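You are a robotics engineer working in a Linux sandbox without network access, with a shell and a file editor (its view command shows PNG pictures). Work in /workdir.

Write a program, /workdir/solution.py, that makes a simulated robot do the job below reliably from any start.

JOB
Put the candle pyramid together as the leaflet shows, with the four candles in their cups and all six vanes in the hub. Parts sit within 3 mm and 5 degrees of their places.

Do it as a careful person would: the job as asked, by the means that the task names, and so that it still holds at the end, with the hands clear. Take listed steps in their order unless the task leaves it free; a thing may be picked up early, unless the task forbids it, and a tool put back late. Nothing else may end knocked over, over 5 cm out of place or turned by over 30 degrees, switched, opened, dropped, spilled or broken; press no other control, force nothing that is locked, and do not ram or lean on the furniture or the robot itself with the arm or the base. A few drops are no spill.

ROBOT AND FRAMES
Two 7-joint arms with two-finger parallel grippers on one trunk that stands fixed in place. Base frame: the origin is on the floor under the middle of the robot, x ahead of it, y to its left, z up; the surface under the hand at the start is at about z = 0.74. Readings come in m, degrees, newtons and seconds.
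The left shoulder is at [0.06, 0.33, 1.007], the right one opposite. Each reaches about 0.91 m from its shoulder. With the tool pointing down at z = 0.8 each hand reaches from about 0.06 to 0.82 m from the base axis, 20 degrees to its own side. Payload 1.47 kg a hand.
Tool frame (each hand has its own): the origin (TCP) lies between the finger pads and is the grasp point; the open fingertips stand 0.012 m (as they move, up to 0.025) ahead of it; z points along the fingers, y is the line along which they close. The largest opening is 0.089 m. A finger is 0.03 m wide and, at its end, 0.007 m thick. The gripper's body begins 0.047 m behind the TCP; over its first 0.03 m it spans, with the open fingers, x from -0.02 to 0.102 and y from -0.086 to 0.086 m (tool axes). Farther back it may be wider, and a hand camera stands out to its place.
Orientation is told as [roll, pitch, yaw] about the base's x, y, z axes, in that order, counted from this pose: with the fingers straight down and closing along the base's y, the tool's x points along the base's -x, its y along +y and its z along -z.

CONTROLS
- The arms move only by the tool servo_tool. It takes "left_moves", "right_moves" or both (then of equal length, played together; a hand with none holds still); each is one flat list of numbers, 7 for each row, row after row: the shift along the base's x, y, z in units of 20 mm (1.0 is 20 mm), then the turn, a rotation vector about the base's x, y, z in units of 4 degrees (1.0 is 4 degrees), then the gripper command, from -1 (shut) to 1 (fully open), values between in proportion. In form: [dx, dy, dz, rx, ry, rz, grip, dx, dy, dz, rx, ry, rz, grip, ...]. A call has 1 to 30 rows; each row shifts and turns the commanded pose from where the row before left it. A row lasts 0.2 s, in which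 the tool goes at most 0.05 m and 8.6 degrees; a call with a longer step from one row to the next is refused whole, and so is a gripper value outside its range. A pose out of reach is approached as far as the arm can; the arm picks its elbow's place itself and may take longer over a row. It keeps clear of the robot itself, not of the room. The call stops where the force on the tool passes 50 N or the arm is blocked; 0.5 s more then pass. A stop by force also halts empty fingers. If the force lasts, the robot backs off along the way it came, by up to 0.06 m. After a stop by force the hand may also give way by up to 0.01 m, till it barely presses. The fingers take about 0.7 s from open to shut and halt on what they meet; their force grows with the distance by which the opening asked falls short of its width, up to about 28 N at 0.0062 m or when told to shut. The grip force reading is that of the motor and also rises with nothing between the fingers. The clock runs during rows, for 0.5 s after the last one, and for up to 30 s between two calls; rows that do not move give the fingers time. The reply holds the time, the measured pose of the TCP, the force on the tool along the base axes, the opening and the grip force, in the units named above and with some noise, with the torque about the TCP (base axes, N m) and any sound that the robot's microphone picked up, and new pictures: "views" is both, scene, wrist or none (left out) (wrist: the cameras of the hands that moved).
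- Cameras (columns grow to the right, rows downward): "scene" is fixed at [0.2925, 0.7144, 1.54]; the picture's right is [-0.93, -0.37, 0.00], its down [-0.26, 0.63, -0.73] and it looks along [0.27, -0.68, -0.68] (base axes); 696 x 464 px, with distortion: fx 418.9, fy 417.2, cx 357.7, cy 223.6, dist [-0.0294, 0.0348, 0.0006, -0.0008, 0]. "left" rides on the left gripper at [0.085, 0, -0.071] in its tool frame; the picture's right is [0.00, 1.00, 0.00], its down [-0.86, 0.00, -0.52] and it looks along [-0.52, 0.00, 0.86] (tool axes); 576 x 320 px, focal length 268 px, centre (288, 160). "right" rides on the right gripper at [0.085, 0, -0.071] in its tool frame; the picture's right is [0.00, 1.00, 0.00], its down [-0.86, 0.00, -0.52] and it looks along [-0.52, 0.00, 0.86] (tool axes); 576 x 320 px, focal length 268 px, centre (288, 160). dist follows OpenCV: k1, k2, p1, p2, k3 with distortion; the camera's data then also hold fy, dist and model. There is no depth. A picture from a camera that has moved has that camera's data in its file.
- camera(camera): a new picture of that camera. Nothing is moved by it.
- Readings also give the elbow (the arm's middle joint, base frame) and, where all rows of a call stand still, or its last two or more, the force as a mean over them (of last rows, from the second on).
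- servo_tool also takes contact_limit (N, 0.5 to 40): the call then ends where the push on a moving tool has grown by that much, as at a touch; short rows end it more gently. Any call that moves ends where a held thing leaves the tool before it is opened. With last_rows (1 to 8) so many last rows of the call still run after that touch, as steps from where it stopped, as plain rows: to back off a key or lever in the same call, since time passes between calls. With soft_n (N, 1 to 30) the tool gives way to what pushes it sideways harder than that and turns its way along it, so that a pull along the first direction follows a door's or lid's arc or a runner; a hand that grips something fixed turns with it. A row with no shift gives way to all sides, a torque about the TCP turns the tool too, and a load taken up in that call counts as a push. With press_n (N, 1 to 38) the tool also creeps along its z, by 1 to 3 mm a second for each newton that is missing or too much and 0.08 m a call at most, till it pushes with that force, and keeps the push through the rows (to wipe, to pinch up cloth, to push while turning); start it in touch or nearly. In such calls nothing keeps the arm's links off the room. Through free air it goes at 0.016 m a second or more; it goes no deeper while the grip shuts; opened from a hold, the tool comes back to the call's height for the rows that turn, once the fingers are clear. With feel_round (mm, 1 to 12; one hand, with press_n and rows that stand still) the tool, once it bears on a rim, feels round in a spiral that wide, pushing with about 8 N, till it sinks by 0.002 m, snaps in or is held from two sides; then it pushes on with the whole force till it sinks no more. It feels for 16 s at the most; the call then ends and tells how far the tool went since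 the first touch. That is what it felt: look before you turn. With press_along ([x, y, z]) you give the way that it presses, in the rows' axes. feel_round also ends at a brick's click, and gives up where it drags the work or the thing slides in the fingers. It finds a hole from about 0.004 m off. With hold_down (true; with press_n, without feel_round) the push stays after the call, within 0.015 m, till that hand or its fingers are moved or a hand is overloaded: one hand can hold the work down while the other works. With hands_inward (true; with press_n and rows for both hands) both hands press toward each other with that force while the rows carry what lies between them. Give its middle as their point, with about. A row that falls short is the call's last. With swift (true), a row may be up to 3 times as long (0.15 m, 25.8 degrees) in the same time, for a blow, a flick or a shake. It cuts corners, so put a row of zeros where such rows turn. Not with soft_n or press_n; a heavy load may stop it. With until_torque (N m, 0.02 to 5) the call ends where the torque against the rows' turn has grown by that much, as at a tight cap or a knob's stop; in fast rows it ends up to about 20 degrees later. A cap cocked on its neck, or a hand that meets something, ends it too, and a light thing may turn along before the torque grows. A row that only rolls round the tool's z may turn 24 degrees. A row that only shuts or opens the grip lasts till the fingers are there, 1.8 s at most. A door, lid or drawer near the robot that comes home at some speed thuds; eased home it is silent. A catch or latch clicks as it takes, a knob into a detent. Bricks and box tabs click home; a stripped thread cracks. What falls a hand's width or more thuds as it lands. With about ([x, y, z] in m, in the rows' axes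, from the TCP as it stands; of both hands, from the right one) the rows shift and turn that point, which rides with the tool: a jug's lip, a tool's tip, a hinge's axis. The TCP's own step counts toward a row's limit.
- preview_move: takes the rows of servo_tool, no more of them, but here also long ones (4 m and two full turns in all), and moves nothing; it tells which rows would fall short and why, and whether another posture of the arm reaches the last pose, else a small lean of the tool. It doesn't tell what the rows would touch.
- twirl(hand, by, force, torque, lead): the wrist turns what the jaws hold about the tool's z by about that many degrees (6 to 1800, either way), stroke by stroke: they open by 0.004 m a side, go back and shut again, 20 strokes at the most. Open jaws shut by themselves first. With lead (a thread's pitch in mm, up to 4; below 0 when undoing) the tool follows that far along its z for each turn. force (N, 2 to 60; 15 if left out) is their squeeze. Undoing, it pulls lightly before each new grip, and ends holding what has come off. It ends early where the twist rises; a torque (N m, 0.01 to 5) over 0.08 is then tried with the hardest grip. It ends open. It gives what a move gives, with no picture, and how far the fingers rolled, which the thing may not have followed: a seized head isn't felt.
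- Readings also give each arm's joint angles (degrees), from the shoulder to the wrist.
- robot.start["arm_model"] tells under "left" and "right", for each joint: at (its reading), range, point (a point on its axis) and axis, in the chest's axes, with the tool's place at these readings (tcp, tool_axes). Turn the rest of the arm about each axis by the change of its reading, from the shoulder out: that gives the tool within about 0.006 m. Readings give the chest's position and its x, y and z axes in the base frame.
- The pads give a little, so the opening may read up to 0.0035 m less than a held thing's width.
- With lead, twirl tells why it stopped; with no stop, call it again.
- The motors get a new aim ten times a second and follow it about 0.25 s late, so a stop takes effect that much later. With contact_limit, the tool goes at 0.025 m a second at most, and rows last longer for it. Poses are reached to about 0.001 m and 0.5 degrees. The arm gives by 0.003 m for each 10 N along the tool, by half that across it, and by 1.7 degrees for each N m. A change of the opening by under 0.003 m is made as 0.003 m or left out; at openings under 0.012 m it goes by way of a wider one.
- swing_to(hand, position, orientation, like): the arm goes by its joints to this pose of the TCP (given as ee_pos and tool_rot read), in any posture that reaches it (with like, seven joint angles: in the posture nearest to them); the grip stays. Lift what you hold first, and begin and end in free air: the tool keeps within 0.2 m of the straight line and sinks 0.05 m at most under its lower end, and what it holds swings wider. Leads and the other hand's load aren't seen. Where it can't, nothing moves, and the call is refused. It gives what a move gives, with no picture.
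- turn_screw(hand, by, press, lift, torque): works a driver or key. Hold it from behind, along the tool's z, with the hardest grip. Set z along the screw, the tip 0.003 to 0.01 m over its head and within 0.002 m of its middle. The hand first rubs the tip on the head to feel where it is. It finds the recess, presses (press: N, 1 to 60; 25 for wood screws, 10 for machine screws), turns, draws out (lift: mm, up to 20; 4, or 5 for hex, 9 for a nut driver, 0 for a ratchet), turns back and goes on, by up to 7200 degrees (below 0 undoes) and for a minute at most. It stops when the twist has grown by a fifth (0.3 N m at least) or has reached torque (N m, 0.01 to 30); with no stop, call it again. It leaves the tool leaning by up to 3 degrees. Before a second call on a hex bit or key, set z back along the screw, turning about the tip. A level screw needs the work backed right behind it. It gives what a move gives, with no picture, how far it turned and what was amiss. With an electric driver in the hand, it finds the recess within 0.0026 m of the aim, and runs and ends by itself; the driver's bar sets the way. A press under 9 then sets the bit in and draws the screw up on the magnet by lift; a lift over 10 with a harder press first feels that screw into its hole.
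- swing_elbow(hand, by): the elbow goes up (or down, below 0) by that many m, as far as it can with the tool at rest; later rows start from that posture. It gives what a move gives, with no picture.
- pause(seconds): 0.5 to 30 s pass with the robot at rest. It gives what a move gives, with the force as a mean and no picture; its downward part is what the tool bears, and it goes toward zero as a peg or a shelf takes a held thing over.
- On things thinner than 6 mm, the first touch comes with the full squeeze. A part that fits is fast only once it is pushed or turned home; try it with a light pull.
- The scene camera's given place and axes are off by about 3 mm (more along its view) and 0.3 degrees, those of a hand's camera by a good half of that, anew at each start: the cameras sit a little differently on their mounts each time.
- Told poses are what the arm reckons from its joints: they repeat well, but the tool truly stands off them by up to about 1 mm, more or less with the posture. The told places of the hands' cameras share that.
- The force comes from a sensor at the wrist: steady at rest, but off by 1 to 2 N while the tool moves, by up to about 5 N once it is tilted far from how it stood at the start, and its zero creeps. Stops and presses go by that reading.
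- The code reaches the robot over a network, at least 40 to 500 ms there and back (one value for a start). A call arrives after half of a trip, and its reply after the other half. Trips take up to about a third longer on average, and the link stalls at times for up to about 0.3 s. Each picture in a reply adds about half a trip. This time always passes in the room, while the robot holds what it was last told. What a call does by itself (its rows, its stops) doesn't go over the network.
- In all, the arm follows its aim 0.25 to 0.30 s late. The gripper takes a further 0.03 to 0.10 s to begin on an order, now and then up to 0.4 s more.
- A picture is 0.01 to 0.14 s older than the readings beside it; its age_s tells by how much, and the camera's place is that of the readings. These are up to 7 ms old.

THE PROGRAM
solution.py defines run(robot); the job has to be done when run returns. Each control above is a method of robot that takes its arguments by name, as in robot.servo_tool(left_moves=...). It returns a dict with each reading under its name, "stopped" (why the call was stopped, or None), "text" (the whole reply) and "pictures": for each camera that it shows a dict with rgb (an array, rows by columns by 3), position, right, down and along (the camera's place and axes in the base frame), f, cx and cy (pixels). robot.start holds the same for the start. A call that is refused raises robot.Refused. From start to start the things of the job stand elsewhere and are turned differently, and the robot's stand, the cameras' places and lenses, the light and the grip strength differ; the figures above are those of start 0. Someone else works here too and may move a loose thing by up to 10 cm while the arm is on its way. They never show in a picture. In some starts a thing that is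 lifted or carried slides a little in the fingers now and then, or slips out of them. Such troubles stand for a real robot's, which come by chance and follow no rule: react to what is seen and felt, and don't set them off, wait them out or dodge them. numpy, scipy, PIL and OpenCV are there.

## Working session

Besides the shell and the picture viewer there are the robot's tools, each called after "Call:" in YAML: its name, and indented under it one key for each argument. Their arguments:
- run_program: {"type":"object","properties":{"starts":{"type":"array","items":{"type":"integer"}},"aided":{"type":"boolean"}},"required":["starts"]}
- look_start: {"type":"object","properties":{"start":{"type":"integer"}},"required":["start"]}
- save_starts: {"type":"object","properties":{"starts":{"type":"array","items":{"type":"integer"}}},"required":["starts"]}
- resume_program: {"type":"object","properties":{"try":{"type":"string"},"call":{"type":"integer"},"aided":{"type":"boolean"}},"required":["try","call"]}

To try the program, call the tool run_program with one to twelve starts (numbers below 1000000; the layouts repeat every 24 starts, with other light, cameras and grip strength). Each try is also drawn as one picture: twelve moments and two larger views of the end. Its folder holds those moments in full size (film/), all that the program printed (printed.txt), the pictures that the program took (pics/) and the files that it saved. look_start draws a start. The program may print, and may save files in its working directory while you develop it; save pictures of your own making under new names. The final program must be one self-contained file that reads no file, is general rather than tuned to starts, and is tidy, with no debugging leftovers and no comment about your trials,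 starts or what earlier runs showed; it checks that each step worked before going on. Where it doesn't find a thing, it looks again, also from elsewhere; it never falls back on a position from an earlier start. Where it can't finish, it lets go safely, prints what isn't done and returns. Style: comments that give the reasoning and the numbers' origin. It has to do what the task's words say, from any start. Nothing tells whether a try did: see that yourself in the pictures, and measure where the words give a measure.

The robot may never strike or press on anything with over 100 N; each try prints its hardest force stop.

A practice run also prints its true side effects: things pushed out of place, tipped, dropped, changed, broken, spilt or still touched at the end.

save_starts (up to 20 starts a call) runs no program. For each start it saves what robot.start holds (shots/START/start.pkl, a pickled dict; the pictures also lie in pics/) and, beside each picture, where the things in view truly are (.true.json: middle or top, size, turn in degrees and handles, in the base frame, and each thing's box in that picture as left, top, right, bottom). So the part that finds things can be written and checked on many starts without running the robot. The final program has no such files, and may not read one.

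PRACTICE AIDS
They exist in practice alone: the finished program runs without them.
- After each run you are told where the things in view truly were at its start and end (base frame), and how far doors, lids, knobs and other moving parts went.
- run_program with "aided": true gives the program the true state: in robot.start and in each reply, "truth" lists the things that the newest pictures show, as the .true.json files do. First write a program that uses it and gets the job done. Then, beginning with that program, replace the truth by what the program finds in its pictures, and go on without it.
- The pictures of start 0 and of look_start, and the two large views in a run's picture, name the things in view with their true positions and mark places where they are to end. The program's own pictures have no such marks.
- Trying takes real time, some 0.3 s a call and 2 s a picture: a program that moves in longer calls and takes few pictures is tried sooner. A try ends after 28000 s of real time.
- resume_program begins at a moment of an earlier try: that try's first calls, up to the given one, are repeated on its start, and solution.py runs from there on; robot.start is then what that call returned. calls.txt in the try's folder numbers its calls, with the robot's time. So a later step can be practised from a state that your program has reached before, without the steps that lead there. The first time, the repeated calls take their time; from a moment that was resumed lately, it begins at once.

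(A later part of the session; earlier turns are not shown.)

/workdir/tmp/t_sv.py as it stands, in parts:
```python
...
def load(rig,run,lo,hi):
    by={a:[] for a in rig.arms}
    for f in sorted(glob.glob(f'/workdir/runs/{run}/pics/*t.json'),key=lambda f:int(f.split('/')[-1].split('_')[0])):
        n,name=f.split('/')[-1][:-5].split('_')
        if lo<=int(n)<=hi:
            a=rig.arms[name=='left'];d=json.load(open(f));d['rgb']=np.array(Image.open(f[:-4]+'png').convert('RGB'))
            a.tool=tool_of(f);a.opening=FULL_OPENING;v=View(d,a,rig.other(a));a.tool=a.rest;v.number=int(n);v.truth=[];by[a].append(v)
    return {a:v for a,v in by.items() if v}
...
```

Call:
run_program:
  starts: [48,49,50,51,52,53,54,55]
  aided: true

```text
start 48: the program ran to its end; ended at 1678 s after 1106 calls; force stops 0; side effects: none; picture: runs/031_start48/film.png
truly, at the start (base frame, m): pyramid base middle [0.532, -0.1, 0.764], turned -97.0 degrees; turntable middle [0.677, -0.291, 0.854], turned -89.0 degrees; wooden fir tree middle [0.518, -0.291, 0.777], turned 148.0 degrees; pillar middle [0.725, -0.403, 0.825], turned -65.0 degrees; pillar middle [0.746, -0.448, 0.825], turned -65.0 degrees; bridge bar middle [0.418, 0.136, 0.747], turned 54.0 degrees; candle middle [0.517, -0.399, 0.781], turned -89.0 degrees; candle middle [0.563, -0.398, 0.781], turned -89.0 degrees; candle middle [0.518, -0.445, 0.781], turned -89.0 degrees; candle middle [0.564, -0.444, 0.781], turned -89.0 degrees; vane hub middle [0.567, 0.102, 0.765], turned -98.0 degrees; vane middle [0.676, 0.446, 0.753], turned -10.0 degrees; vane middle [0.561, 0.2, 0.753], turned -171.0 degrees; vane middle [0.723, 0.221, 0.763], turned 0.0 degrees; vane middle [0.723, 0.169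, 0.763], turned 0.0 degrees; vane middle [0.488, 0.361, 0.753], turned -148.0 degrees
truly, at the end (base frame, m): pyramid base middle [0.532, -0.1, 0.764], turned -97.0 degrees; turntable middle [0.532, -0.099, 0.872], turned -69.0 degrees; wooden fir tree middle [0.533, -0.099, 0.855], turned 132.0 degrees; pillar middle [0.522, -0.177, 0.844], turned 56.0 degrees; pillar middle [0.543, -0.022, 0.844], turned -126.0 degrees; bridge bar middle [0.533, -0.1, 0.914], turned -97.0 degrees; candle middle [0.461, -0.142, 0.799], turned 46.0 degrees; candle middle [0.604, -0.058, 0.799], turned -74.0 degrees; candle middle [0.474, -0.041, 0.799], turned -48.0 degrees; candle middle [0.59, -0.159, 0.799], turned -98.0 degrees; vane hub middle [0.532, -0.099, 0.966], turned 67.0 degrees; vane middle [0.484, -0.036, 0.965], turned 127.0 degrees; vane middle [0.454, -0.109, 0.965], turned -173.0 degrees; vane middle [0.58, -0.162, 0.966], turned -53.0 degrees; vane middle [0.502, -0.172, 0.966], turned -113.0 degrees; vane middle [0.611, -0.089, 0.966], turned 7.0 degrees
Setback: the vane has slipped out of the right hand.
Setback: the tree has slipped out of the right hand.
Setback: the pillar has slipped out of the right hand.
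Setback: the vane isn't where it was seen.
Setback: the vane has slipped out of the left hand.
Setback: the vane has slipped out of the left hand.
The candle pyramid is put together.

start 49: the program ran to its end; ended at 1954 s after 1083 calls; force stops 0; side effects: none; picture: runs/031_start49/film.png
truly, at the start (base frame, m): pyramid base middle [0.547, -0.118, 0.764], turned -88.0 degrees; turntable middle [0.82, -0.184, 0.848], turned 140.0 degrees; wooden fir tree middle [0.315, -0.231, 0.777], turned -101.0 degrees; pillar middle [0.731, -0.456, 0.825], turned -87.0 degrees; pillar middle [0.733, -0.506, 0.825], turned -87.0 degrees; bridge bar middle [0.354, 0.234, 0.747], turned -50.0 degrees; candle middle [0.497, -0.4, 0.781], turned -97.0 degrees; candle middle [0.542, -0.405, 0.781], turned -97.0 degrees; candle middle [0.491, -0.446, 0.781], turned -97.0 degrees; candle middle [0.537, -0.451, 0.781], turned -97.0 degrees; vane hub middle [0.587, 0.126, 0.765], turned -96.0 degrees; vane middle [0.723, 0.325, 0.763], turned 0.0 degrees; vane middle [0.518, 0.234, 0.753], turned -6.0 degrees; vane middle [0.723, 0.221, 0.763], turned 0.0 degrees; vane middle [0.415, 0.059, 0.754], turned -158.0 degrees; vane middle [0.723, 0.117, 0.763], turned 0.0 degrees
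truly, at the end (base frame, m): pyramid base middle [0.547, -0.118, 0.764], turned -88.0 degrees; turntable middle [0.547, -0.117, 0.872], turned 72.0 degrees; wooden fir tree middle [0.547, -0.116, 0.855], turned -70.0 degrees; pillar middle [0.55, -0.196, 0.844], turned 47.0 degrees; pillar middle [0.544, -0.04, 0.844], turned -157.0 degrees; bridge bar middle [0.547, -0.117, 0.914], turned 92.0 degrees; candle middle [0.484, -0.171, 0.799], turned 136.0 degrees; candle middle [0.614, -0.166, 0.799], turned -132.0 degrees; candle middle [0.611, -0.064, 0.799], turned -32.0 degrees; candle middle [0.48, -0.069, 0.799], turned -14.0 degrees; vane hub middle [0.547, -0.117, 0.966], turned -59.0 degrees; vane middle [0.507, -0.049, 0.965], turned 121.0 degrees; vane middle [0.586, -0.048, 0.965], turned 61.0 degrees; vane middle [0.588, -0.185, 0.966], turned -59.0 degrees; vane middle [0.468, -0.117, 0.966], turned -179.0 degrees; vane middle [0.508, -0.186, 0.966], turned -119.0 degrees
Setback: the pillar has slipped out of the right hand.
Setback: the bar has slipped out of the right hand.
Setback: the vane has slipped out of the left hand.
Setback: the left arm didn't get where it was sent (it fell short).
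Setback: found no way to a seat for the vane.
Setback: the vane has rolled over where it was laid down.
Setback: the vane has slipped out of the right hand.
Setback: the vane has slipped out of the left hand.
The candle pyramid is put together.

start 50: the program ran to its end; ended at 487 s after 404 calls; force stops 0; side effects: none; picture: runs/031_start50/film.png
truly, at the start (base frame, m): pyramid base middle [0.579, -0.061, 0.764], turned -83.0 degrees; turntable middle [0.829, -0.186, 0.848], turned 117.0 degrees; wooden fir tree middle [0.814, -0.367, 0.777], turned -143.0 degrees; pillar middle [0.678, -0.394, 0.825], turned -77.0 degrees; pillar middle [0.69, -0.443, 0.825], turned -77.0 degrees; bridge bar middle [0.423, 0.233, 0.747], turned -1.0 degrees; candle middle [0.438, -0.3, 0.781], turned -123.0 degrees; candle middle [0.477, -0.325, 0.781], turned -123.0 degrees; candle middle [0.413, -0.338, 0.781], turned -123.0 degrees; candle middle [0.451, -0.363, 0.781], turned -123.0 degrees; vane hub middle [0.496, 0.142, 0.765], turned -93.0 degrees; vane middle [0.838, 0.486, 0.753], turned 2.0 degrees; vane middle [0.709, 0.346, 0.763], turned 0.0 degrees; vane middle [0.709, 0.294, 0.763], turned 0.0 degrees; vane middle [0.709, 0.242, 0.763], turned 0.0 degrees; vane middle [0.394, 0.323, 0.753], turned 130.0 degrees
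truly, at the end (base frame, m): pyramid base middle [0.66, -0.063, 0.77], turned -86.0 degrees; turntable middle [0.661, -0.075, 0.781], turned 114.0 degrees; bridge bar middle [0.423, 0.233, 0.747], turned -1.0 degrees; candle middle [0.438, -0.3, 0.781], turned -123.0 degrees; candle middle [0.477, -0.325, 0.781], turned -123.0 degrees; candle middle [0.413, -0.338, 0.781], turned -123.0 degrees; candle middle [0.451, -0.363, 0.781], turned -123.0 degrees; vane hub middle [0.496, 0.142, 0.765], turned -93.0 degrees; vane middle [0.838, 0.486, 0.753], turned 2.0 degrees; vane middle [0.709, 0.346, 0.763], turned 0.0 degrees; vane middle [0.709, 0.294, 0.763], turned 0.0 degrees; vane middle [0.709, 0.242, 0.763], turned 0.0 degrees; vane middle [0.394, 0.323, 0.753], turned 130.0 degrees; vane middle [0.709, 0.138, 0.763], turned 0.0 degrees; candle block middle [0.445, -0.331, 0.75], turned -123.0 degrees
Setback: the turntable has slipped out of the right hand.
Setback: can't find the turntable.
Setback: can't find the turntable.
Setback: can't find the turntable.
Setback: can't find the turntable.
Not done; still to be put in: 1 x turntable, 1 x tree, 2 x pillar, 1 x bar, 4 x candle, 1 x hub, 6 x vane.

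start 51: the program ran to its end; ended at 1344 s after 819 calls; force stops 0; side effects: none; picture: runs/031_start51/film.png
truly, at the start (base frame, m): pyramid base middle [0.448, -0.117, 0.764], turned 41.0 degrees; turntable middle [0.84, -0.173, 0.848], turned -115.0 degrees; wooden fir tree middle [0.482, -0.476, 0.777], turned 76.0 degrees; pillar middle [0.695, -0.382, 0.825], turned -111.0 degrees; pillar middle [0.677, -0.429, 0.825], turned -111.0 degrees; bridge bar middle [0.46, 0.18, 0.747], turned -75.0 degrees; candle middle [0.54, -0.34, 0.781], turned -100.0 degrees; candle middle [0.585, -0.347, 0.781], turned -100.0 degrees; candle middle [0.532, -0.385, 0.781], turned -100.0 degrees; candle middle [0.577, -0.393, 0.781], turned -100.0 degrees; vane hub middle [0.571, 0.207, 0.765], turned -74.0 degrees; vane middle [0.669, 0.409, 0.753], turned 22.0 degrees; vane middle [0.718, 0.317, 0.763], turned -2.0 degrees; vane middle [0.717, 0.265, 0.763], turned -2.0 degrees; vane middle [0.715, 0.213, 0.763], turned -2.0 degrees; vane middle [0.437, 0.344, 0.753], turned 180.0 degrees
truly, at the end (base frame, m): pyramid base middle [0.448, -0.117, 0.764], turned 41.0 degrees; turntable middle [0.448, -0.117, 0.872], turned -29.0 degrees; wooden fir tree middle [0.448, -0.118, 0.855], turned 119.0 degrees; pillar middle [0.389, -0.169, 0.844], turned -79.0 degrees; pillar middle [0.506, -0.066, 0.844], turned 25.0 degrees; bridge bar middle [0.448, -0.117, 0.914], turned -139.0 degrees; candle middle [0.443, -0.034, 0.799], turned 94.0 degrees; candle middle [0.453, -0.2, 0.799], turned 130.0 degrees; candle middle [0.367, -0.102, 0.799], turned -164.0 degrees; candle middle [0.53, -0.132, 0.799], turned -98.0 degrees; vane hub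 middle [0.448, -0.117, 0.966], turned -108.0 degrees; vane middle [0.395, -0.058, 0.965], turned 132.0 degrees; vane middle [0.423, -0.193, 0.965], turned -108.0 degrees; vane middle [0.5, -0.176, 0.966], turned -48.0 degrees; vane middle [0.472, -0.042, 0.966], turned 72.0 degrees; vane middle [0.37, -0.134, 0.965], turned -168.0 degrees
Setback: the pillar has slipped out of the right hand.
Setback: the candle has slipped out of the right hand.
Setback: the vane has slipped out of the left hand.
The candle pyramid is put together.

start 52: the program ran to its end; ended at 1694 s after 891 calls; force stops 0; side effects: none; picture: runs/031_start52/film.png
truly, at the start (base frame, m): pyramid base middle [0.417, -0.061, 0.764], turned 11.0 degrees; turntable middle [0.803, -0.25, 0.838], turned -5.0 degrees; wooden fir tree middle [0.537, -0.401, 0.777], turned 175.0 degrees; pillar middle [0.693, -0.402, 0.825], turned -117.0 degrees; pillar middle [0.671, -0.446, 0.825], turned -117.0 degrees; bridge bar middle [0.412, 0.208, 0.747], turned -84.0 degrees; candle middle [0.4, -0.351, 0.781], turned -52.0 degrees; candle middle [0.436, -0.323, 0.781], turned -52.0 degrees; candle middle [0.428, -0.387, 0.781], turned -52.0 degrees; candle middle [0.465, -0.359, 0.781], turned -52.0 degrees; vane hub middle [0.508, 0.163, 0.765], turned -110.0 degrees; vane middle [0.723, 0.375, 0.763], turned 0.0 degrees; vane middle [0.688, 0.473, 0.753], turned -23.0 degrees; vane middle [0.504, 0.302, 0.753], turned 52.0 degrees; vane middle [0.723, 0.219, 0.763], turned 0.0 degrees; vane middle [0.723, 0.167, 0.763], turned 0.0 degrees
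truly, at the end (base frame, m): pyramid base middle [0.417, -0.061, 0.764], turned 11.0 degrees; turntable middle [0.417, -0.06, 0.872], turned 67.0 degrees; wooden fir tree middle [0.418, -0.06, 0.855], turned -174.0 degrees; pillar middle [0.494, -0.045, 0.844], turned 113.0 degrees; pillar middle [0.341, -0.076, 0.844], turned 162.0 degrees; bridge bar middle [0.417, -0.061, 0.914], turned -168.0 degrees; candle middle [0.48, -0.115, 0.799], turned -111.0 degrees; candle middle [0.454, 0.014, 0.799], turned 47.0 degrees; candle middle [0.354, -0.006, 0.799], turned 164.0 degrees; candle middle [0.38, -0.135, 0.799], turned -118.0 degrees; vane hub middle [0.417, -0.06, 0.966], turned 56.0 degrees; vane middle [0.451, -0.131, 0.966], turned -64.0 degrees; vane middle [0.372, -0.125, 0.966], turned -124.0 degrees; vane middle [0.338, -0.054, 0.965], turned 176.0 degrees; vane middle [0.496, -0.066, 0.966], turned -4.0 degrees; candle block middle [0.432, -0.355, 0.75], turned -52.0 degrees
Setback: the pillar has slipped out of the right hand.
Setback: the bar has slipped out of the left hand.
Setback: the candle has slipped out of the right hand.
Setback: the vane has slipped out of the left hand.
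The candle pyramid is put together.

start 53: the program ran to its end; ended at 1825 s after 1127 calls; force stops 0; side effects: none; picture: runs/031_start53/film.png
truly, at the start (base frame, m): pyramid base middle [0.665, 0.038, 0.764], turned -87.0 degrees; turntable middle [0.548, -0.376, 0.848], turned 176.0 degrees; wooden fir tree middle [0.443, 0.048, 0.777], turned -111.0 degrees; pillar middle [0.814, -0.282, 0.825], turned -93.0 degrees; pillar middle [0.811, -0.332, 0.825], turned -93.0 degrees; bridge bar middle [0.535, 0.3, 0.747], turned -87.0 degrees; candle middle [0.543, -0.225, 0.781], turned -69.0 degrees; candle middle [0.586, -0.208, 0.781], turned -69.0 degrees; candle middle [0.56, -0.267, 0.781], turned -69.0 degrees; candle middle [0.603, -0.251, 0.781], turned -69.0 degrees; vane hub middle [0.62, 0.243, 0.765], turned -90.0 degrees; vane middle [0.725, 0.583, 0.753], turned -168.0 degrees; vane middle [0.527, 0.456, 0.753], turned 152.0 degrees; vane middle [0.762, 0.383, 0.763], turned 4.0 degrees; vane middle [0.765, 0.331, 0.763], turned 4.0 degrees; vane middle [0.769, 0.279, 0.763], turned 4.0 degrees
truly, at the end (base frame, m): pyramid base middle [0.665, 0.038, 0.764], turned -87.0 degrees; turntable middle [0.665, 0.038, 0.872], turned 117.0 degrees; wooden fir tree middle [0.666, 0.038, 0.855], turned -132.0 degrees; pillar middle [0.669, -0.04, 0.844], turned 18.0 degrees; pillar middle [0.661, 0.116, 0.844], turned -15.0 degrees; bridge bar middle [0.665, 0.037, 0.914], turned -87.0 degrees; candle middle [0.728, 0.092, 0.799], turned -61.0 degrees; candle middle [0.602, -0.016, 0.799], turned 41.0 degrees; candle middle [0.732, -0.01, 0.799], turned -47.0 degrees; candle middle [0.597, 0.085, 0.799], turned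 163.0 degrees; vane hub middle [0.666, 0.038, 0.966], turned 47.0 degrees; vane middle [0.589, 0.056, 0.966], turned 167.0 degrees; vane middle [0.612, -0.02, 0.966], turned -133.0 degrees; vane middle [0.743, 0.02, 0.965], turned -13.0 degrees; vane middle [0.642, 0.114, 0.966], turned 107.0 degrees; vane middle [0.689, -0.037, 0.966], turned -73.0 degrees
Setback: the pillar has slipped out of the right hand.
Setback: the pillar has slipped out of the right hand.
Setback: the candle has slipped out of the right hand.
Setback: the candle has slipped out of the right hand.
Setback: the candle has slipped out of the right hand.
Setback: the hub has slipped out of the left hand.
Setback: the vane has rolled over where it was laid down.
The candle pyramid is put together.

start 54: the program ran to its end; ended at 2679 s after 1487 calls; force stops 0; side effects: none; picture: runs/031_start54/film.png
truly, at the start (base frame, m): pyramid base middle [0.658, -0.006, 0.764], turned -83.0 degrees; turntable middle [0.742, -0.212, 0.854], turned -84.0 degrees; wooden fir tree middle [0.504, -0.198, 0.777], turned 73.0 degrees; pillar middle [0.797, -0.344, 0.825], turned -125.0 degrees; pillar middle [0.768, -0.385, 0.825], turned -125.0 degrees; bridge bar middle [0.42, 0.144, 0.747], turned 50.0 degrees; candle middle [0.472, -0.278, 0.781], turned -111.0 degrees; candle middle [0.514, -0.295, 0.781], turned -111.0 degrees; candle middle [0.455, -0.321, 0.781], turned -111.0 degrees; candle middle [0.498, -0.338, 0.781], turned -111.0 degrees; vane hub middle [0.612, 0.28, 0.765], turned -58.0 degrees; vane middle [0.541, 0.426, 0.754], turned -87.0 degrees; vane middle [0.773, 0.373, 0.763], turned 0.0 degrees; vane middle [0.756, 0.532, 0.753], turned 99.0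 degrees; vane middle [0.773, 0.269, 0.763], turned 0.0 degrees; vane middle [0.773, 0.217, 0.763], turned 0.0 degrees
truly, at the end (base frame, m): pyramid base middle [0.658, -0.006, 0.764], turned -83.0 degrees; turntable middle [0.657, -0.006, 0.872], turned -164.0 degrees; wooden fir tree middle [0.658, -0.006, 0.855], turned 90.0 degrees; pillar middle [0.648, 0.072, 0.844], turned -173.0 degrees; pillar middle [0.668, -0.083, 0.844], turned -25.0 degrees; bridge bar middle [0.658, -0.006, 0.914], turned 97.0 degrees; candle middle [0.729, -0.048, 0.799], turned 68.0 degrees; candle middle [0.599, -0.065, 0.799], turned -18.0 degrees; candle middle [0.587, 0.037, 0.799], turned 95.0 degrees; vane hub middle [0.657, -0.006, 0.966], turned 39.0 degrees; vane middle [0.595, -0.055, 0.966], turned -141.0 degrees; vane middle [0.583, 0.023, 0.964], turned 159.0 degrees; vane middle [0.645, 0.073, 0.964], turned 98.0 degrees; vane middle [0.73, -0.035, 0.967], turned -22.0 degrees; vane middle [0.775, 0.201, 0.765], turned 30.0 degrees; vane middle [0.719, 0.044, 0.965], turned 38.0 degrees
Setback: the vane has slipped out of the left hand.
Setback: the pillar has slipped out of the right hand.
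Setback: the candle has slipped out of the right hand.
Setback: the vane has slipped out of the left hand.
Setback: the vane has slid too far to be handed over.
Setback: the vane isn't where it was seen.
Setback: can't find the vane.
Setback: can't find the vane.
Setback: can't find the vane.
Setback: can't find the vane.
Setback: can't find the vane.
Setback: can't find the vane.
Not done; still to be put in: 1 x vane.

start 55: the program ran to its end; ended at 1277 s after 820 calls; force stops 0; side effects: none; picture: runs/031_start55/film.png
truly, at the start (base frame, m): pyramid base middle [0.559, -0.1, 0.764], turned -86.0 degrees; turntable middle [0.74, -0.311, 0.854], turned -111.0 degrees; wooden fir tree middle [0.368, -0.131, 0.777], turned -21.0 degrees; pillar middle [0.703, -0.461, 0.825], turned -122.0 degrees; pillar middle [0.676, -0.503, 0.825], turned -122.0 degrees; bridge bar middle [0.396, 0.16, 0.747], turned 39.0 degrees; candle middle [0.468, -0.351, 0.781], turned -57.0 degrees; candle middle [0.507, -0.327, 0.781], turned -57.0 degrees; candle middle [0.493, -0.39, 0.781], turned -57.0 degrees; candle middle [0.532, -0.365, 0.781], turned -57.0 degrees; vane hub middle [0.583, 0.166, 0.765], turned -12.0 degrees; vane middle [0.723, 0.325, 0.763], turned 0.0 degrees; vane middle [0.758, 0.439, 0.753], turned 7.0 degrees; vane middle [0.723, 0.221, 0.763], turned 0.0 degrees; vane middle [0.723, 0.169, 0.763], turned 0.0 degrees; vane middle [0.471, 0.29, 0.753], turned 145.0 degrees
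truly, at the end (base frame, m): pyramid base middle [0.559, -0.1, 0.764], turned -86.0 degrees; turntable middle [0.558, -0.101, 0.872], turned -87.0 degrees; wooden fir tree middle [0.558, -0.101, 0.855], turned -94.0 degrees; pillar middle [0.554, -0.022, 0.844], turned 169.0 degrees; pillar middle [0.564, -0.178, 0.844], turned -87.0 degrees; bridge bar middle [0.558, -0.1, 0.914], turned -86.0 degrees; candle middle [0.621, -0.045, 0.799], turned -135.0 degrees; candle middle [0.497, -0.155, 0.799], turned 52.0 degrees; candle middle [0.49, -0.053, 0.799], turned -156.0 degrees; candle middle [0.627, -0.147, 0.799], turned -49.0 degrees; vane hub middle [0.557, -0.101, 0.966], turned 94.0 degrees; vane middle [0.551, -0.022, 0.966], turned 94.0 degrees; vane middle [0.623, -0.056, 0.966], turned 34.0 degrees; vane middle [0.563, -0.18, 0.965], turned -86.0 degrees; vane middle [0.629, -0.136, 0.966], turned -26.0 degrees; vane middle [0.492, -0.146, 0.965], turned -146.0 degrees
Setback: the bar has slipped out of the right hand.
Setback: the candle has slipped out of the right hand.
Setback: the candle has slipped out of the right hand.
The candle pyramid is put together.
```

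```bash
cd /workdir && python3 build.py && rm -rf tmp/src_031 && cp -r src tmp/src_031 && for d in runs/031_*; do echo "== $d $(grep CHECKPOINT $d/log.txt | tail -1)"; grep -n -E "TROUBLE|fallen" $d/log.txt | grep -v "slipped out" | sed 's/TROUBLE //; s/array//; s/  */ /g' | cut -c1-110 | head -22 | tr '\n' '|'; echo; done
```

```text
== runs/031_start48 CHECKPOINT 24 seated 16 t 1636.8 cpu 171 rss 235
328:DROP tree [ 0.523 -0.244 0.897] h 119|329:LIES [([0.515, -0.232, 0.768], 84)]|471:DROP pillar [ 0.69 -0.321 0.885] h 66|472:LIES [([0.729, -0.4, 0.825], 4)]|839:the vane isn't where it was seen|903:DROP vane [0.655 0.011 0.952] h 194|904:LIES [([0.705, 0.074, 0.76], 50)]|980: fallen vane 0.86 (([0.74 , 0.073, 0.717]), 64)|1062: fallen vane 0.82 (([0.742, 0.074, 0.73 ]), 59)|1237:DROP vane [0.62 0.428 0.851] h 95|1238:LIES [([0.682, 0.457, 0.753], 80), ([0.705, 0.074, 0.76], 49)]|1310: fallen vane 0.89 (([0.742, 0.072, 0.712]), 64)|1388: fallen vane 0.87 (([0.734, 0.076, 0.74 ]), 55)|
== runs/031_start49 CHECKPOINT 26 seated 16 t 1899.4 cpu 143 rss 182
293:DROP pillar [ 0.66 -0.482 0.928] h 108|294:LIES [([0.613, -0.494, 0.749], 90)]|405:DROP bar [0.434 0.052 0.902] h 155|406:LIES []|726:DROP vane [ 0.623 -0.112 1.024] h 266|727:LIES [([0.649, 0.007, 0.752], 152)]|902:the left arm didn't get where it was sent (it fell short)|940:found no way to a seat for the vane|986:the vane has rolled over where it was laid down|1174:DROP vane [0.407 0.142 0.969] h 209|1175:LIES [([0.497, 0.167, 0.753], 80)]|
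== runs/031_start50 CHECKPOINT 7 seated 0 t 486.8 cpu 79 rss 226
148:DROP turntable [ 0.736 -0.138 0.906] h 58|149:LIES [([0.792, -0.228, 0.787], 28)]|228: fallen turntable 0.62 (([0.862, 0.033, 0.835]), 45)|284: fallen turntable 0.00 None|318:can't find the turntable|381: fallen turntable 0.54 (([0.854, 0.011, 0.794]), 84)|437: fallen turntable 0.00 None|468:can't find the turntable|535: fallen turntable 0.56 (([0.86 , 0.013, 0.782]), 85)|591: fallen turntable 0.00 None|623:can't find the turntable|692: fallen turntable 0.58 (([0.854, 0.013, 0.794]), 83)|749: fallen turntable 0.00 None|782:can't find the turntable|
== runs/031_start51 CHECKPOINT 21 seated 16 t 1298.0 cpu 109 rss 182
220:DROP pillar [ 0.607 -0.336 0.925] h 105|221:LIES [([0.614, -0.305, 0.749], 90)]|482:DROP candle [ 0.544 -0.314 0.994] h 217|483:LIES [([0.583, -0.152, 0.747], 90)]|668:DROP vane [ 0.626 -0.049 0.926] h 168|669:LIES []|
== runs/031_start52 CHECKPOINT 22 seated 16 t 1644.1 cpu 106 rss 182
281:DROP pillar [ 0.614 -0.263 0.879] h 59|282:LIES [([0.594, -0.283, 0.749], 90)]|389:DROP bar [0.419 0.128 0.866] h 119|390:LIES [([0.416, 0.156, 0.747], 0)]|508:DROP candle [ 0.433 -0.314 0.964] h 186|509:LIES [([0.454, -0.344, 0.795], 0)]|812:DROP vane [0.567 0.058 0.944] h 185|813:LIES [([0.568, 0.105, 0.753], 80)]|
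== runs/031_start53 CHECKPOINT 26 seated 16 t 1769.5 cpu 124 rss 182
273:DROP pillar [ 0.724 -0.183 0.884] h 65|274:LIES [([0.634, -0.249, 0.749], 90)]|386:DROP pillar [ 0.607 -0.108 0.859] h 98|387:LIES [([0.631, -0.2, 0.749], 90)]|545:DROP candle [ 0.514 -0.214 0.91 ] h 132|546:LIES [([0.519, -0.243, 0.775], 0)]|667:DROP candle [ 0.568 -0.184 0.871] h 94|668:LIES [([0.586, -0.208, 0.781], 0)]|807:DROP candle [ 0.534 -0.2 0.906] h 129|808:LIES [([0.521, -0.244, 0.775], 0)]|909:DROP hub [0.585 0.161 1.01 ] h 245|910:LIES [([0.603, 0.198, 0.765], 0)]|1323:the vane has rolled over where it was laid down|
== runs/031_start54 CHECKPOINT 31 seated 15 t 2678.5 cpu 262 rss 225
184:DROP vane [0.554 0.119 0.813] h 60|185:LIES [([0.668, 0.124, 0.753], 80)]|349:DROP pillar [ 0.708 -0.205 0.88 ] h 61|350:LIES [([0.547, -0.277, 0.749], 90)]|579:DROP candle [ 0.526 -0.236 0.834] h 57|580:LIES [([0.52, -0.261, 0.775], 0)]|793:DROP vane [0.754 0.081 0.96 ] h 201|794:LIES [([0.775, 0.2, 0.765], 144)]|869: fallen vane 0.84 (([0.792, 0.21 , 0.758]), 47)|959: fallen vane 0.89 (([0.797, 0.212, 0.733]), 75)|1218:the vane has slid too far to be handed over|1273: fallen vane 1.00 (([0.784, 0.162, 0.816]), 64)|1348: fallen vane 1.09 (([0.794, 0.201, 0.769]), 142)|1365:the vane isn't where it was seen|1433: fallen vane 0.82 (([0.789, 0.206, 0.758]), 55)|1515: fallen vane 0.91 (([0.792, 0.208, 0.747]), 46)|1585:can't find the vane|1651: fallen vane 0.85 (([0.791, 0.209, 0.759]), 50)|1731: fallen vane 0.84 (([0.79 , 0.206, 0.763]), 138)|1732:can't find the vane|1794: fallen vane 0.80 (([0.802, 0.217, 0.72 ]), 63)|1871: fallen vane 0.83 (([0.79 , 0.206, 0.76 ]), 133)|
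== runs/031_start55 CHECKPOINT 21 seated 16 t 1216.2 cpu 96 rss 182
329:DROP bar [0.406 0.042 0.883] h 136|330:LIES [([0.401, 0.114, 0.747], 0)]|497:DROP candle [ 0.514 -0.397 0.888] h 110|498:LIES [([0.469, -0.351, 0.781], 0)]|632:DROP candle [ 0.491 -0.294 0.901] h 123|633:LIES [([0.468, -0.351, 0.781], 0)]|
```

```bash
cd /workdir && ls runs/031_start50/film | tr '\n' ' '; python3 - <<'E'
import glob,json,numpy as np
from PIL import Image
def crops(run,P,lo,hi,n):
    out=[]
    for f in sorted(glob.glob(f'runs/{run}/pics/*t.json'),key=lambda f:int(f.split('/')[-1].split('_')[0])):
        k=int(f.split('/')[-1].split('_')[0])
        if not lo<=k<=hi: continue
        d=json.load(open(f));v=np.array(P)-d['position'];z=v@d['along'];u=288+d['f']*(v@d['right'])/z;w=160+d['f']*(v@d['down'])/z
        if 20<u<556 and 20<w<300: out.append((np.linalg.norm(v),k,Image.open(f[:-4]+'png').convert('RGB').crop((int(u-70),int(w-70),int(u+70),int(w+70))).resize((350,350),Image.BICUBIC)))
    out.sort(key=lambda o:o[0]);print([o[1] for o in out[:n]]);return np.hstack([np.array(o[2]) for o in out[:n]])
Image.fromarray(np.vstack([crops('031_start50',(0.7,-0.1,0.77),380,999,4),crops('031_start54',(0.775,0.2,0.765),1490,9999,4)])).save('tmp/v.png')
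E
```

```text
00_0s.png 01_25s.png 02_45s.png 03_91s.png 04_112s.png 05_142s.png 06_174s.png 07_219s.png 08_273s.png 09_342s.png 10_403s.png 11_487s.png [393, 415, 438, 412]
[1504, 1507, 1546, 1501]
```

View /workdir/tmp/v.png

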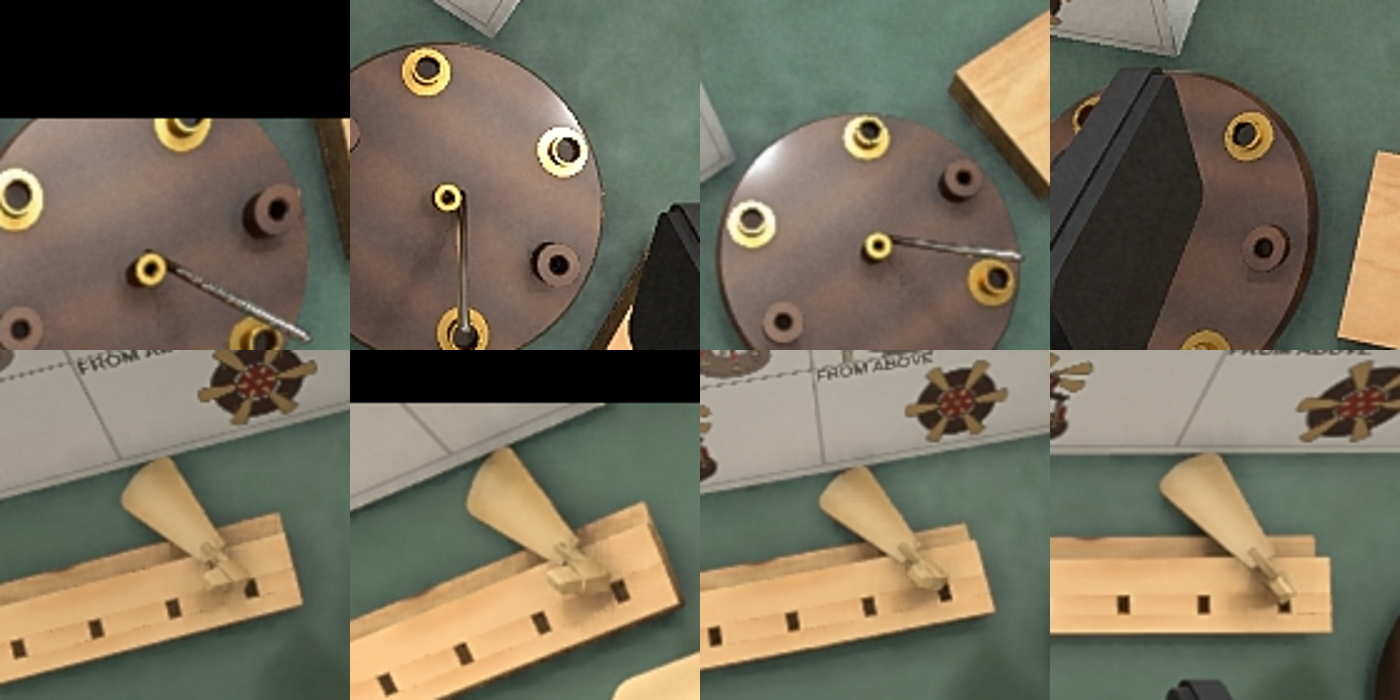

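```bash
cd /workdir && wc -l src/*.py && diff -rq src tmp/src_031; cat src/d_search.py
```

```text
   248 src/a_geometry.py
   212 src/b_parts.py
   208 src/c_vision.py
   293 src/d_search.py
   423 src/e_motion.py
   346 src/f_plan.py
   255 src/g_look.py
   404 src/h_work.py
  2389 total


# ---------------------------------------------------------------------------
# Finding things. Every picture votes on which colour each small cell of space
# has; a part's colours are slid through those votes, and its edges then fitted.
# ---------------------------------------------------------------------------

def lying(roll, pitch, height):
    return shift(z=height * MM) @ turn("y", pitch) @ turn("x", roll)


# How a loose thing lies firmly on the mat (on a face of its convex hull that has its
# centre of mass above it), and how it may also stand, in a holder or just balanced.
FLAT = lying(0, 0, 0)
DROOP = lying(0, 3.4, 0.5)  # a vane's blade pulls it over as far as its slot lets it
RACKED = shift(z=HOLDER_TOP * MM) @ DROOP
FIRM = {"turntable": [lying(0, 27.5, 0.6), lying(0, 105.3, 58.5)],
        "tree": [FLAT, lying(0, 102, 25.5)],
        "pillar": [lying(0, 90, 9)],
        "candle": [FLAT, lying(0, 90, 7)],
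        "bar": [FLAT, lying(90, 0, 11.8)],
        "vane": [lying(-80, -6, 6.7), lying(90, -8, 7.1), lying(-32, 13, 14.7), lying(152, 4, 19.3)]}
STANDING = {"turntable": [lying(0, 0, 6), FLAT], "pillar": [FLAT], "candle": [lying(0, 0, 6)],
            "vane": [lying(0, 3.4, 16)]}
RESTS = {kind: STANDING.get(kind, []) + FIRM.get(kind, [FLAT]) for kind in SHAPES}
# Pillars and vanes have the colour of their holders, so their seats are checked one by one.
SEATS = {"pillar block": ("pillar", [shift(x * MM, 0, 6 * MM) for x in (-25, 25)]),
         "rack": ("vane", [shift(*at[:2] * MM) @ RACKED for at in RACK_SLOTS])}
ROUND = ("turntable", "tree", "pillar", "candle")  # these look the same when turned about their axis


def fill(views, part, blockers=()):
    """How much of a part has its colour in the pictures; two thirds if none of it can be seen."""
    points, colours, weights = pattern(part.kind, 0)
    points = carry(part.pose, points[weights > 0])
    wanted = np.array([COLOURS.index(colour) for colour in colours[weights > 0]])
    right = seen = 0
    for view in views:
        visible = view.sees(points, blockers)
        found = view.labels[tuple(view.project(points[visible]).round().astype(int).T[::-1])]
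        right, seen = right + np.sum(found == wanted[visible]), seen + np.count_nonzero(found)
    return (right + 2) / (seen + 3)


class Votes:
    """What the pictures say about the cells over the table, as far as the arms reach."""
    origin, pitch, size = np.array([0.2, -0.8, TABLE]), 0.004, (213, 400, 39)

    def __init__(self, views):
        self.views = views
        self.labels = [view.labels for view in views]
        self.claimed = [np.zeros(labels.shape, bool) for labels in self.labels]
        self.seen = self.gather([labels > 0 for labels in self.labels])

    def gather(self, images):
        """For each cell, the sum of what these images, one for each view, hold at its pixel."""
        layers = np.zeros((self.size[2], *self.size[:2]), np.float32)
        for view, image in zip(self.views, map(np.float32, images)):
            x, y, z, corner = (view.projection @ frame(self.origin, self.pitch * np.eye(3))).T
            for level, layer in enumerate(layers):
                layer += cv2.warpPerspective(image, np.c_[y, x, corner + level * z], layer.shape[::-1],
                                             flags=cv2.INTER_NEAREST | cv2.WARP_INVERSE_MAP)
        return np.ascontiguousarray(layers.transpose(1, 2, 0))

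    def share(self, colour):
        """1 where all pictures agree on the colour. Another colour may be something in front,
        but bare mat behind a cell shows that it is empty. The right colour says little where
        a known thing already accounts for it."""
        worth = np.array([{colour: 1.0, "unseen": 0.0}.get(name, -1.5 if name == "mat" else -0.5) for name in COLOURS])
        votes = self.gather(np.where(claimed, np.minimum(worth[labels], 0.35), worth[labels])
                            for labels, claimed in zip(self.labels, self.claimed))
        return np.clip(votes / np.maximum(self.seen, 1.5), 0, 1)

    def claim(self, part):
        own = [COLOURS.index(solid.colour) for solid in part.shape.solids if solid.colour]
        for view, labels, claimed in zip(self.views, self.labels, self.claimed):
            border = int(view.focal * 0.003 / np.linalg.norm(part.middle - view.eye)) + 1
            covered = view.silhouette(part.shape, part.pose, border)
            claimed |= covered & (np.isin(labels, own) if own else labels != COLOURS.index("light"))

    def nearest_views(self, part, blockers):
        """The four closest and clearest pictures of a part. All are from one hand, as the arms' readings differ a little."""
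        points = carry(part.pose, part.shape.surface[0][:12])
        views = sorted((view for view in self.views if view.covers(view.project(part.middle))),
                       key=lambda view: np.linalg.norm(view.eye - part.middle) - 0.3 * view.sees(points, blockers).mean())
        return [view for view in views if view.arm is views[0].arm][:4]

    def largest(self, mask):
        """The x and y of the cells in the largest patch of a map."""
        patches, _ = ndimage.label(mask)
        largest = np.argmax(np.bincount(patches.ravel(), minlength=2)[1:]) + 1
        return np.float32(self.origin[:2] + self.pitch * np.argwhere(patches == largest))

    def mat_corners(self):
        on_mat = self.largest(self.share("mat")[:, :, 0] > 0.6)
        return on_mat.min(axis=0), on_mat.max(axis=0)

    def leaflet(self):
        """It is the largest white patch on the mat, once its printed pictures are closed over."""
        white = ndimage.binary_closing(self.share("white")[:, :, 0] > 0.38, iterations=3)
        patch = self.largest(ndimage.binary_opening(white, np.ones((9, 9))))
        if len(patch) * self.pitch ** 2 < 0.04:
            return None
        middle, _, angle = cv2.minAreaRect(patch / MM)
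        facing = turn("z", (angle + 45) % 90 - 45)
        return Part("leaflet", shift(*np.array(middle) * MM, TABLE) @ facing @ shift(x=-LEAFLET_DEPTH / 2 * MM))

    def seated(self, holder, known):
        """The parts that stand in a holder's seats."""
        kind, seats = SEATS[holder.kind]
        away = holder.pose @ turn("z", 0 if holder.pose[0, 0] > 0 else 180)  # the blades point away from the robot
        found, blockers = [], [(part.shape, part.pose) for part in known]
        for pose in (away @ seat for seat in seats):
            if any(part.kind == kind and gap(part.pose, pose) < 0.01 for part in known):
                continue
            fit = fit_pose(SHAPES[kind], pose, self.nearest_views(Part(kind, pose), blockers),
                           spread((1.5, 1.5, 0.5), 1.5), pose, blockers, reach=3)
            dbg("      seat", kind, "%.2f %.2f" % (fit.support, fill(self.views, Part(kind, fit.pose))), fmt(inverse(pose) @ fit.pose))  #D
            if fit.support > 0.4 and fill(self.views, Part(kind, fit.pose)) > 0.9:
                found.append(Part(kind, fit.pose))
        return found

    def claim_beyond(self, low, high):
        """The tables next to the mat have their own colours and clutter."""
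        for view, claimed in zip(self.views, self.claimed):
            ground = view.onto(np.indices(claimed.shape)[::-1].transpose(1, 2, 0), TABLE)[..., :2]
            claimed |= np.any((ground < low + 0.005) | (ground > high - 0.005), axis=-1)


@functools.lru_cache(maxsize=None)
def pattern(kind, rest_index):
    """Points that have a colour (weight above 0) or, just beside the thing, don't have it."""
    shape, rest, random = SHAPES[kind], RESTS[kind][rest_index], np.random.default_rng(0)
    points, colours, body = [], [], []
    for solid in shape.solids:
        inside = random.uniform(solid.low, solid.high, (30000, 3))
        inside = inside[solid.distance(inside) < 0]
        inside = inside[carry(rest, inside)[:, 2] < 0.15]
        if solid.colour:
            chosen = list(inside[:24 if points else 72])  # the first solid is the main one
            points, colours = points + chosen, colours + [solid.colour] * len(chosen)
            body.append(carry(rest, inside[:4000]))
    body = np.vstack(body)
    angles = random.uniform(0, 2 * np.pi, (8, len(body)))
    beside = (body + 0.008 * np.stack([np.cos(angles), np.sin(angles), 0 * angles], axis=-1)).reshape(-1, 3)
    beside = beside[KDTree(body[:, :2]).query(beside[:, :2])[0] > 0.006]
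    beside = carry(inverse(rest), random.permutation(beside)[:96])
    weights = np.r_[np.full(len(points), 1 / len(points)), np.full(len(beside), -1 / len(beside))]
    return np.vstack([points, beside]), np.array(colours + colours[:1] * len(beside)), weights


class Search:
    """The hunt for one kind of thing in a set of votes."""

    def __init__(self, votes, kind):
        self.votes, self.kind, self.shape = votes, kind, SHAPES[kind]
        self.shares = {colour: votes.share(colour) for colour in {solid.colour for solid in self.shape.solids} - {None}}

    def upright(self, index):
        return tilt(RESTS[self.kind][index]) < 1

    def freedom(self, index):
        """How far the thing may be from a guess, as a motion about its middle in the base's axes.
        Vanes may lean on other things and a tipped turntable on its figures; the rest lie level."""
        level = spread((4, 4, 0.2), (0.05, 0.05, 4))
        return level if self.upright(index) else {"vane": spread(3, 6), "turntable": spread((4, 4, 2), 3)}.get(self.kind, level)

    def scores(self, index, poses):
        """The match in colour, up to 1, of each pose."""
        points, colours, weights = pattern(self.kind, index)
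        cells = (np.array([carry(pose, points) for pose in poses]) - self.votes.origin) / self.votes.pitch
        cells[..., 2] = np.maximum(cells[..., 2], 0)
        return sum(ndimage.map_coordinates(self.shares[colour], cells[:, colours == colour].transpose(2, 0, 1), order=1)
                   @ weights[colours == colour] for colour in set(colours))

    def guesses(self):
        """Guesses (score, way of lying, pose), the best first: a few places for each heading."""
        found, pitch, size = [], self.votes.pitch, self.votes.size
        for index, rest in enumerate(RESTS[self.kind]):
            points, colours, weights = pattern(self.kind, index)
            anchor = carry(rest, points[:72].mean(axis=0))
            layer = self.shares[colours[0]][:, :, round(anchor[2] / pitch)]
            spots = np.argwhere(ndimage.maximum_filter(layer, 3) > 0.55)
            spots = spots[::1 + len(spots) // 4000]
            flat = np.ravel_multi_index((*spots.T, 0), size)
            upright_round = self.kind in (*ROUND, "hub") and tilt(rest) < 1
            for angle in range(0, 60 if upright_round else 360, 6) if len(spots) else []:
                pose = turn("z", angle) @ frame(-anchor * (1, 1, 0)) @ rest
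                offsets = np.round(carry(pose, points) / pitch).astype(int) @ (size[1] * size[2], size[2], 1)
                scores = sum(self.shares[colour].take(flat[:, None] + offsets[colours == colour], mode="clip")
                             @ weights[colours == colour] for colour in set(colours))
                for _ in range(3):
                    spot = spots[scores.argmax()]
                    found.append((scores.max(), index, frame(self.votes.origin) @ shift(*spot * pitch) @ pose))
                    scores[np.linalg.norm(spots - spot, axis=1) * pitch < 0.03] = 0
        return sorted(found, key=lambda guess: -guess[0])

    def climb(self, index, pose):
        """Improve a guess by trying small changes to it."""
        random = np.random.default_rng(0)
        for size in np.geomspace(1, 0.15, 12):
            middle = frame(carry(pose, self.shape.middle))
            steps = random.normal(size=(50, 6)) * self.freedom(index) * size * (np.arange(50) > 0)[:, None]
            poses = [middle @ nudge(step) @ inverse(middle) @ pose for step in steps]
            pose = poses[self.scores(index, poses).argmax()]
        return pose

    def best(self, known, tries=12):
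        """The best match that isn't one of the known things, and how good it is (up to 2)."""
        blockers = [(part.shape, part.pose) for part in known]
        taken = [part.middle for part in known if part.kind == self.kind]
        results, tried = [(None, 0.0)], []
        for score, index, pose in self.guesses():
            if len(tried) == tries or score < 0.15 or score + 1.1 < max(quality for _, quality in results):
                break
            middle = carry(pose, self.shape.middle)
            alike = [other for other in tried if other[0] == index and np.linalg.norm(other[1] - middle) < 0.02]
            if any(np.linalg.norm(other - middle) < 0.012 for other in taken) or len(alike) >= self.headings(index) \
                    or any(angle_between(other[2], pose[:3, 0]) < 10 for other in alike):
                continue
            tried.append((index, middle, pose[:3, 0]))
            pose = self.climb(index, pose)
            views = self.votes.nearest_views(Part(self.kind, pose), blockers)
            fit = fit_pose(self.shape, pose, views, self.freedom(index), frame(middle), blockers, reach=4)
            if len(fit.shown) > 30 and all(np.linalg.norm(other - carry(fit.pose, self.shape.middle)) > 0.012 for other in taken):
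                results.append((Part(self.kind, fit.pose), self.scores(index, [fit.pose])[0] + fit.support))
                dbg("      try", self.kind, index, "%.2f %.2f %.2f" % (score, results[-1][1] - fit.support, fit.support), middle.round(3), round(heading(fit.pose)), round(tilt(fit.pose)))  #D
        return max(results, key=lambda result: result[1])

    def headings(self, index):
        """How many headings are worth a try at one place: colours don't show the hub's slots."""
        return 4 if self.kind == "hub" else 1 if self.upright(index) and self.kind in ROUND else 2


class FallenSearch(Search):
    """The hunt for a part that has fallen onto or against something, and may lie at any height and slant."""

    def freedom(self, index):
        return spread(4, 8)

    def guesses(self, count=4000):
        found, random = [], np.random.default_rng(0)
        for index, rest in enumerate(RESTS[self.kind]):
            points, colours, _ = pattern(self.kind, index)
            centred = frame(-carry(rest, points[:72].mean(axis=0))) @ rest
            spots = self.votes.origin + self.votes.pitch * np.argwhere(self.shares[colours[0]] > 0.5)
            if len(spots):
                poses = [frame(spot) @ turn("z", random.uniform(0, 360)) @ nudge(random.normal(size=6) * spread(2, 20)) @ centred
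                         for spot in random.choice(spots, count)]
                found += zip(self.scores(index, poses), itertools.repeat(index), poses)
        return sorted(found, key=lambda guess: -guess[0])

    def headings(self, index):
        return 4


KIT = {"base": 1, "hub": 1, "turntable": 1, "tree": 1, "bar": 1, "candle": 4, "vane": 6, "pillar": 2}
HOLDERS = ("rack", "pillar block", "candle block", "rest")


def take_stock(votes, known):
    """Add what the votes show to the known things. Light wood comes last: first the
    holders with what stands in them, so that only loose pieces are left over."""
    def add(part):
        votes.claim(part)
        known.append(part)

    def hunt(kinds, least):
        for kind in kinds:
            while sum(part.kind == kind for part in known) < KIT.get(kind, 1):
                part, quality = Search(votes, kind).best(known)
                dbg("   found", kind, "%.2f" % quality, part and part.middle.round(3))  #D
                if kind in STEPS and quality < least + 0.2:
                    fallen, its_quality = FallenSearch(votes, kind).best(known)
                    dbg("   fallen", kind, "%.2f" % its_quality, fallen and (fallen.middle.round(3), round(tilt(fallen.pose))))  #D
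                    if its_quality - 0.2 > quality:  # more freedom fits a little better by chance
                        part, quality = fallen, its_quality - 0.1
                if quality < least:
                    break
                add(part)

    for part in known:
        votes.claim(part)
    # A match earns up to 1 for its colours and 1 for its edges. Half of that is asked for; less in the rare
    # colours, where nothing else is like it. One block is much like another, so the clear ones come first.
    hunt(("base", "hub", "turntable", "bar", "candle"), 0.9)
    hunt(("tree",), 0.65)
    hunt(HOLDERS, 1.25)
    hunt(HOLDERS, 1.05)
    for holder in [part for part in known if part.kind in SEATS]:
        for part in votes.seated(holder, known):
            add(part)
    hunt(("vane", "pillar"), 1.0)
```

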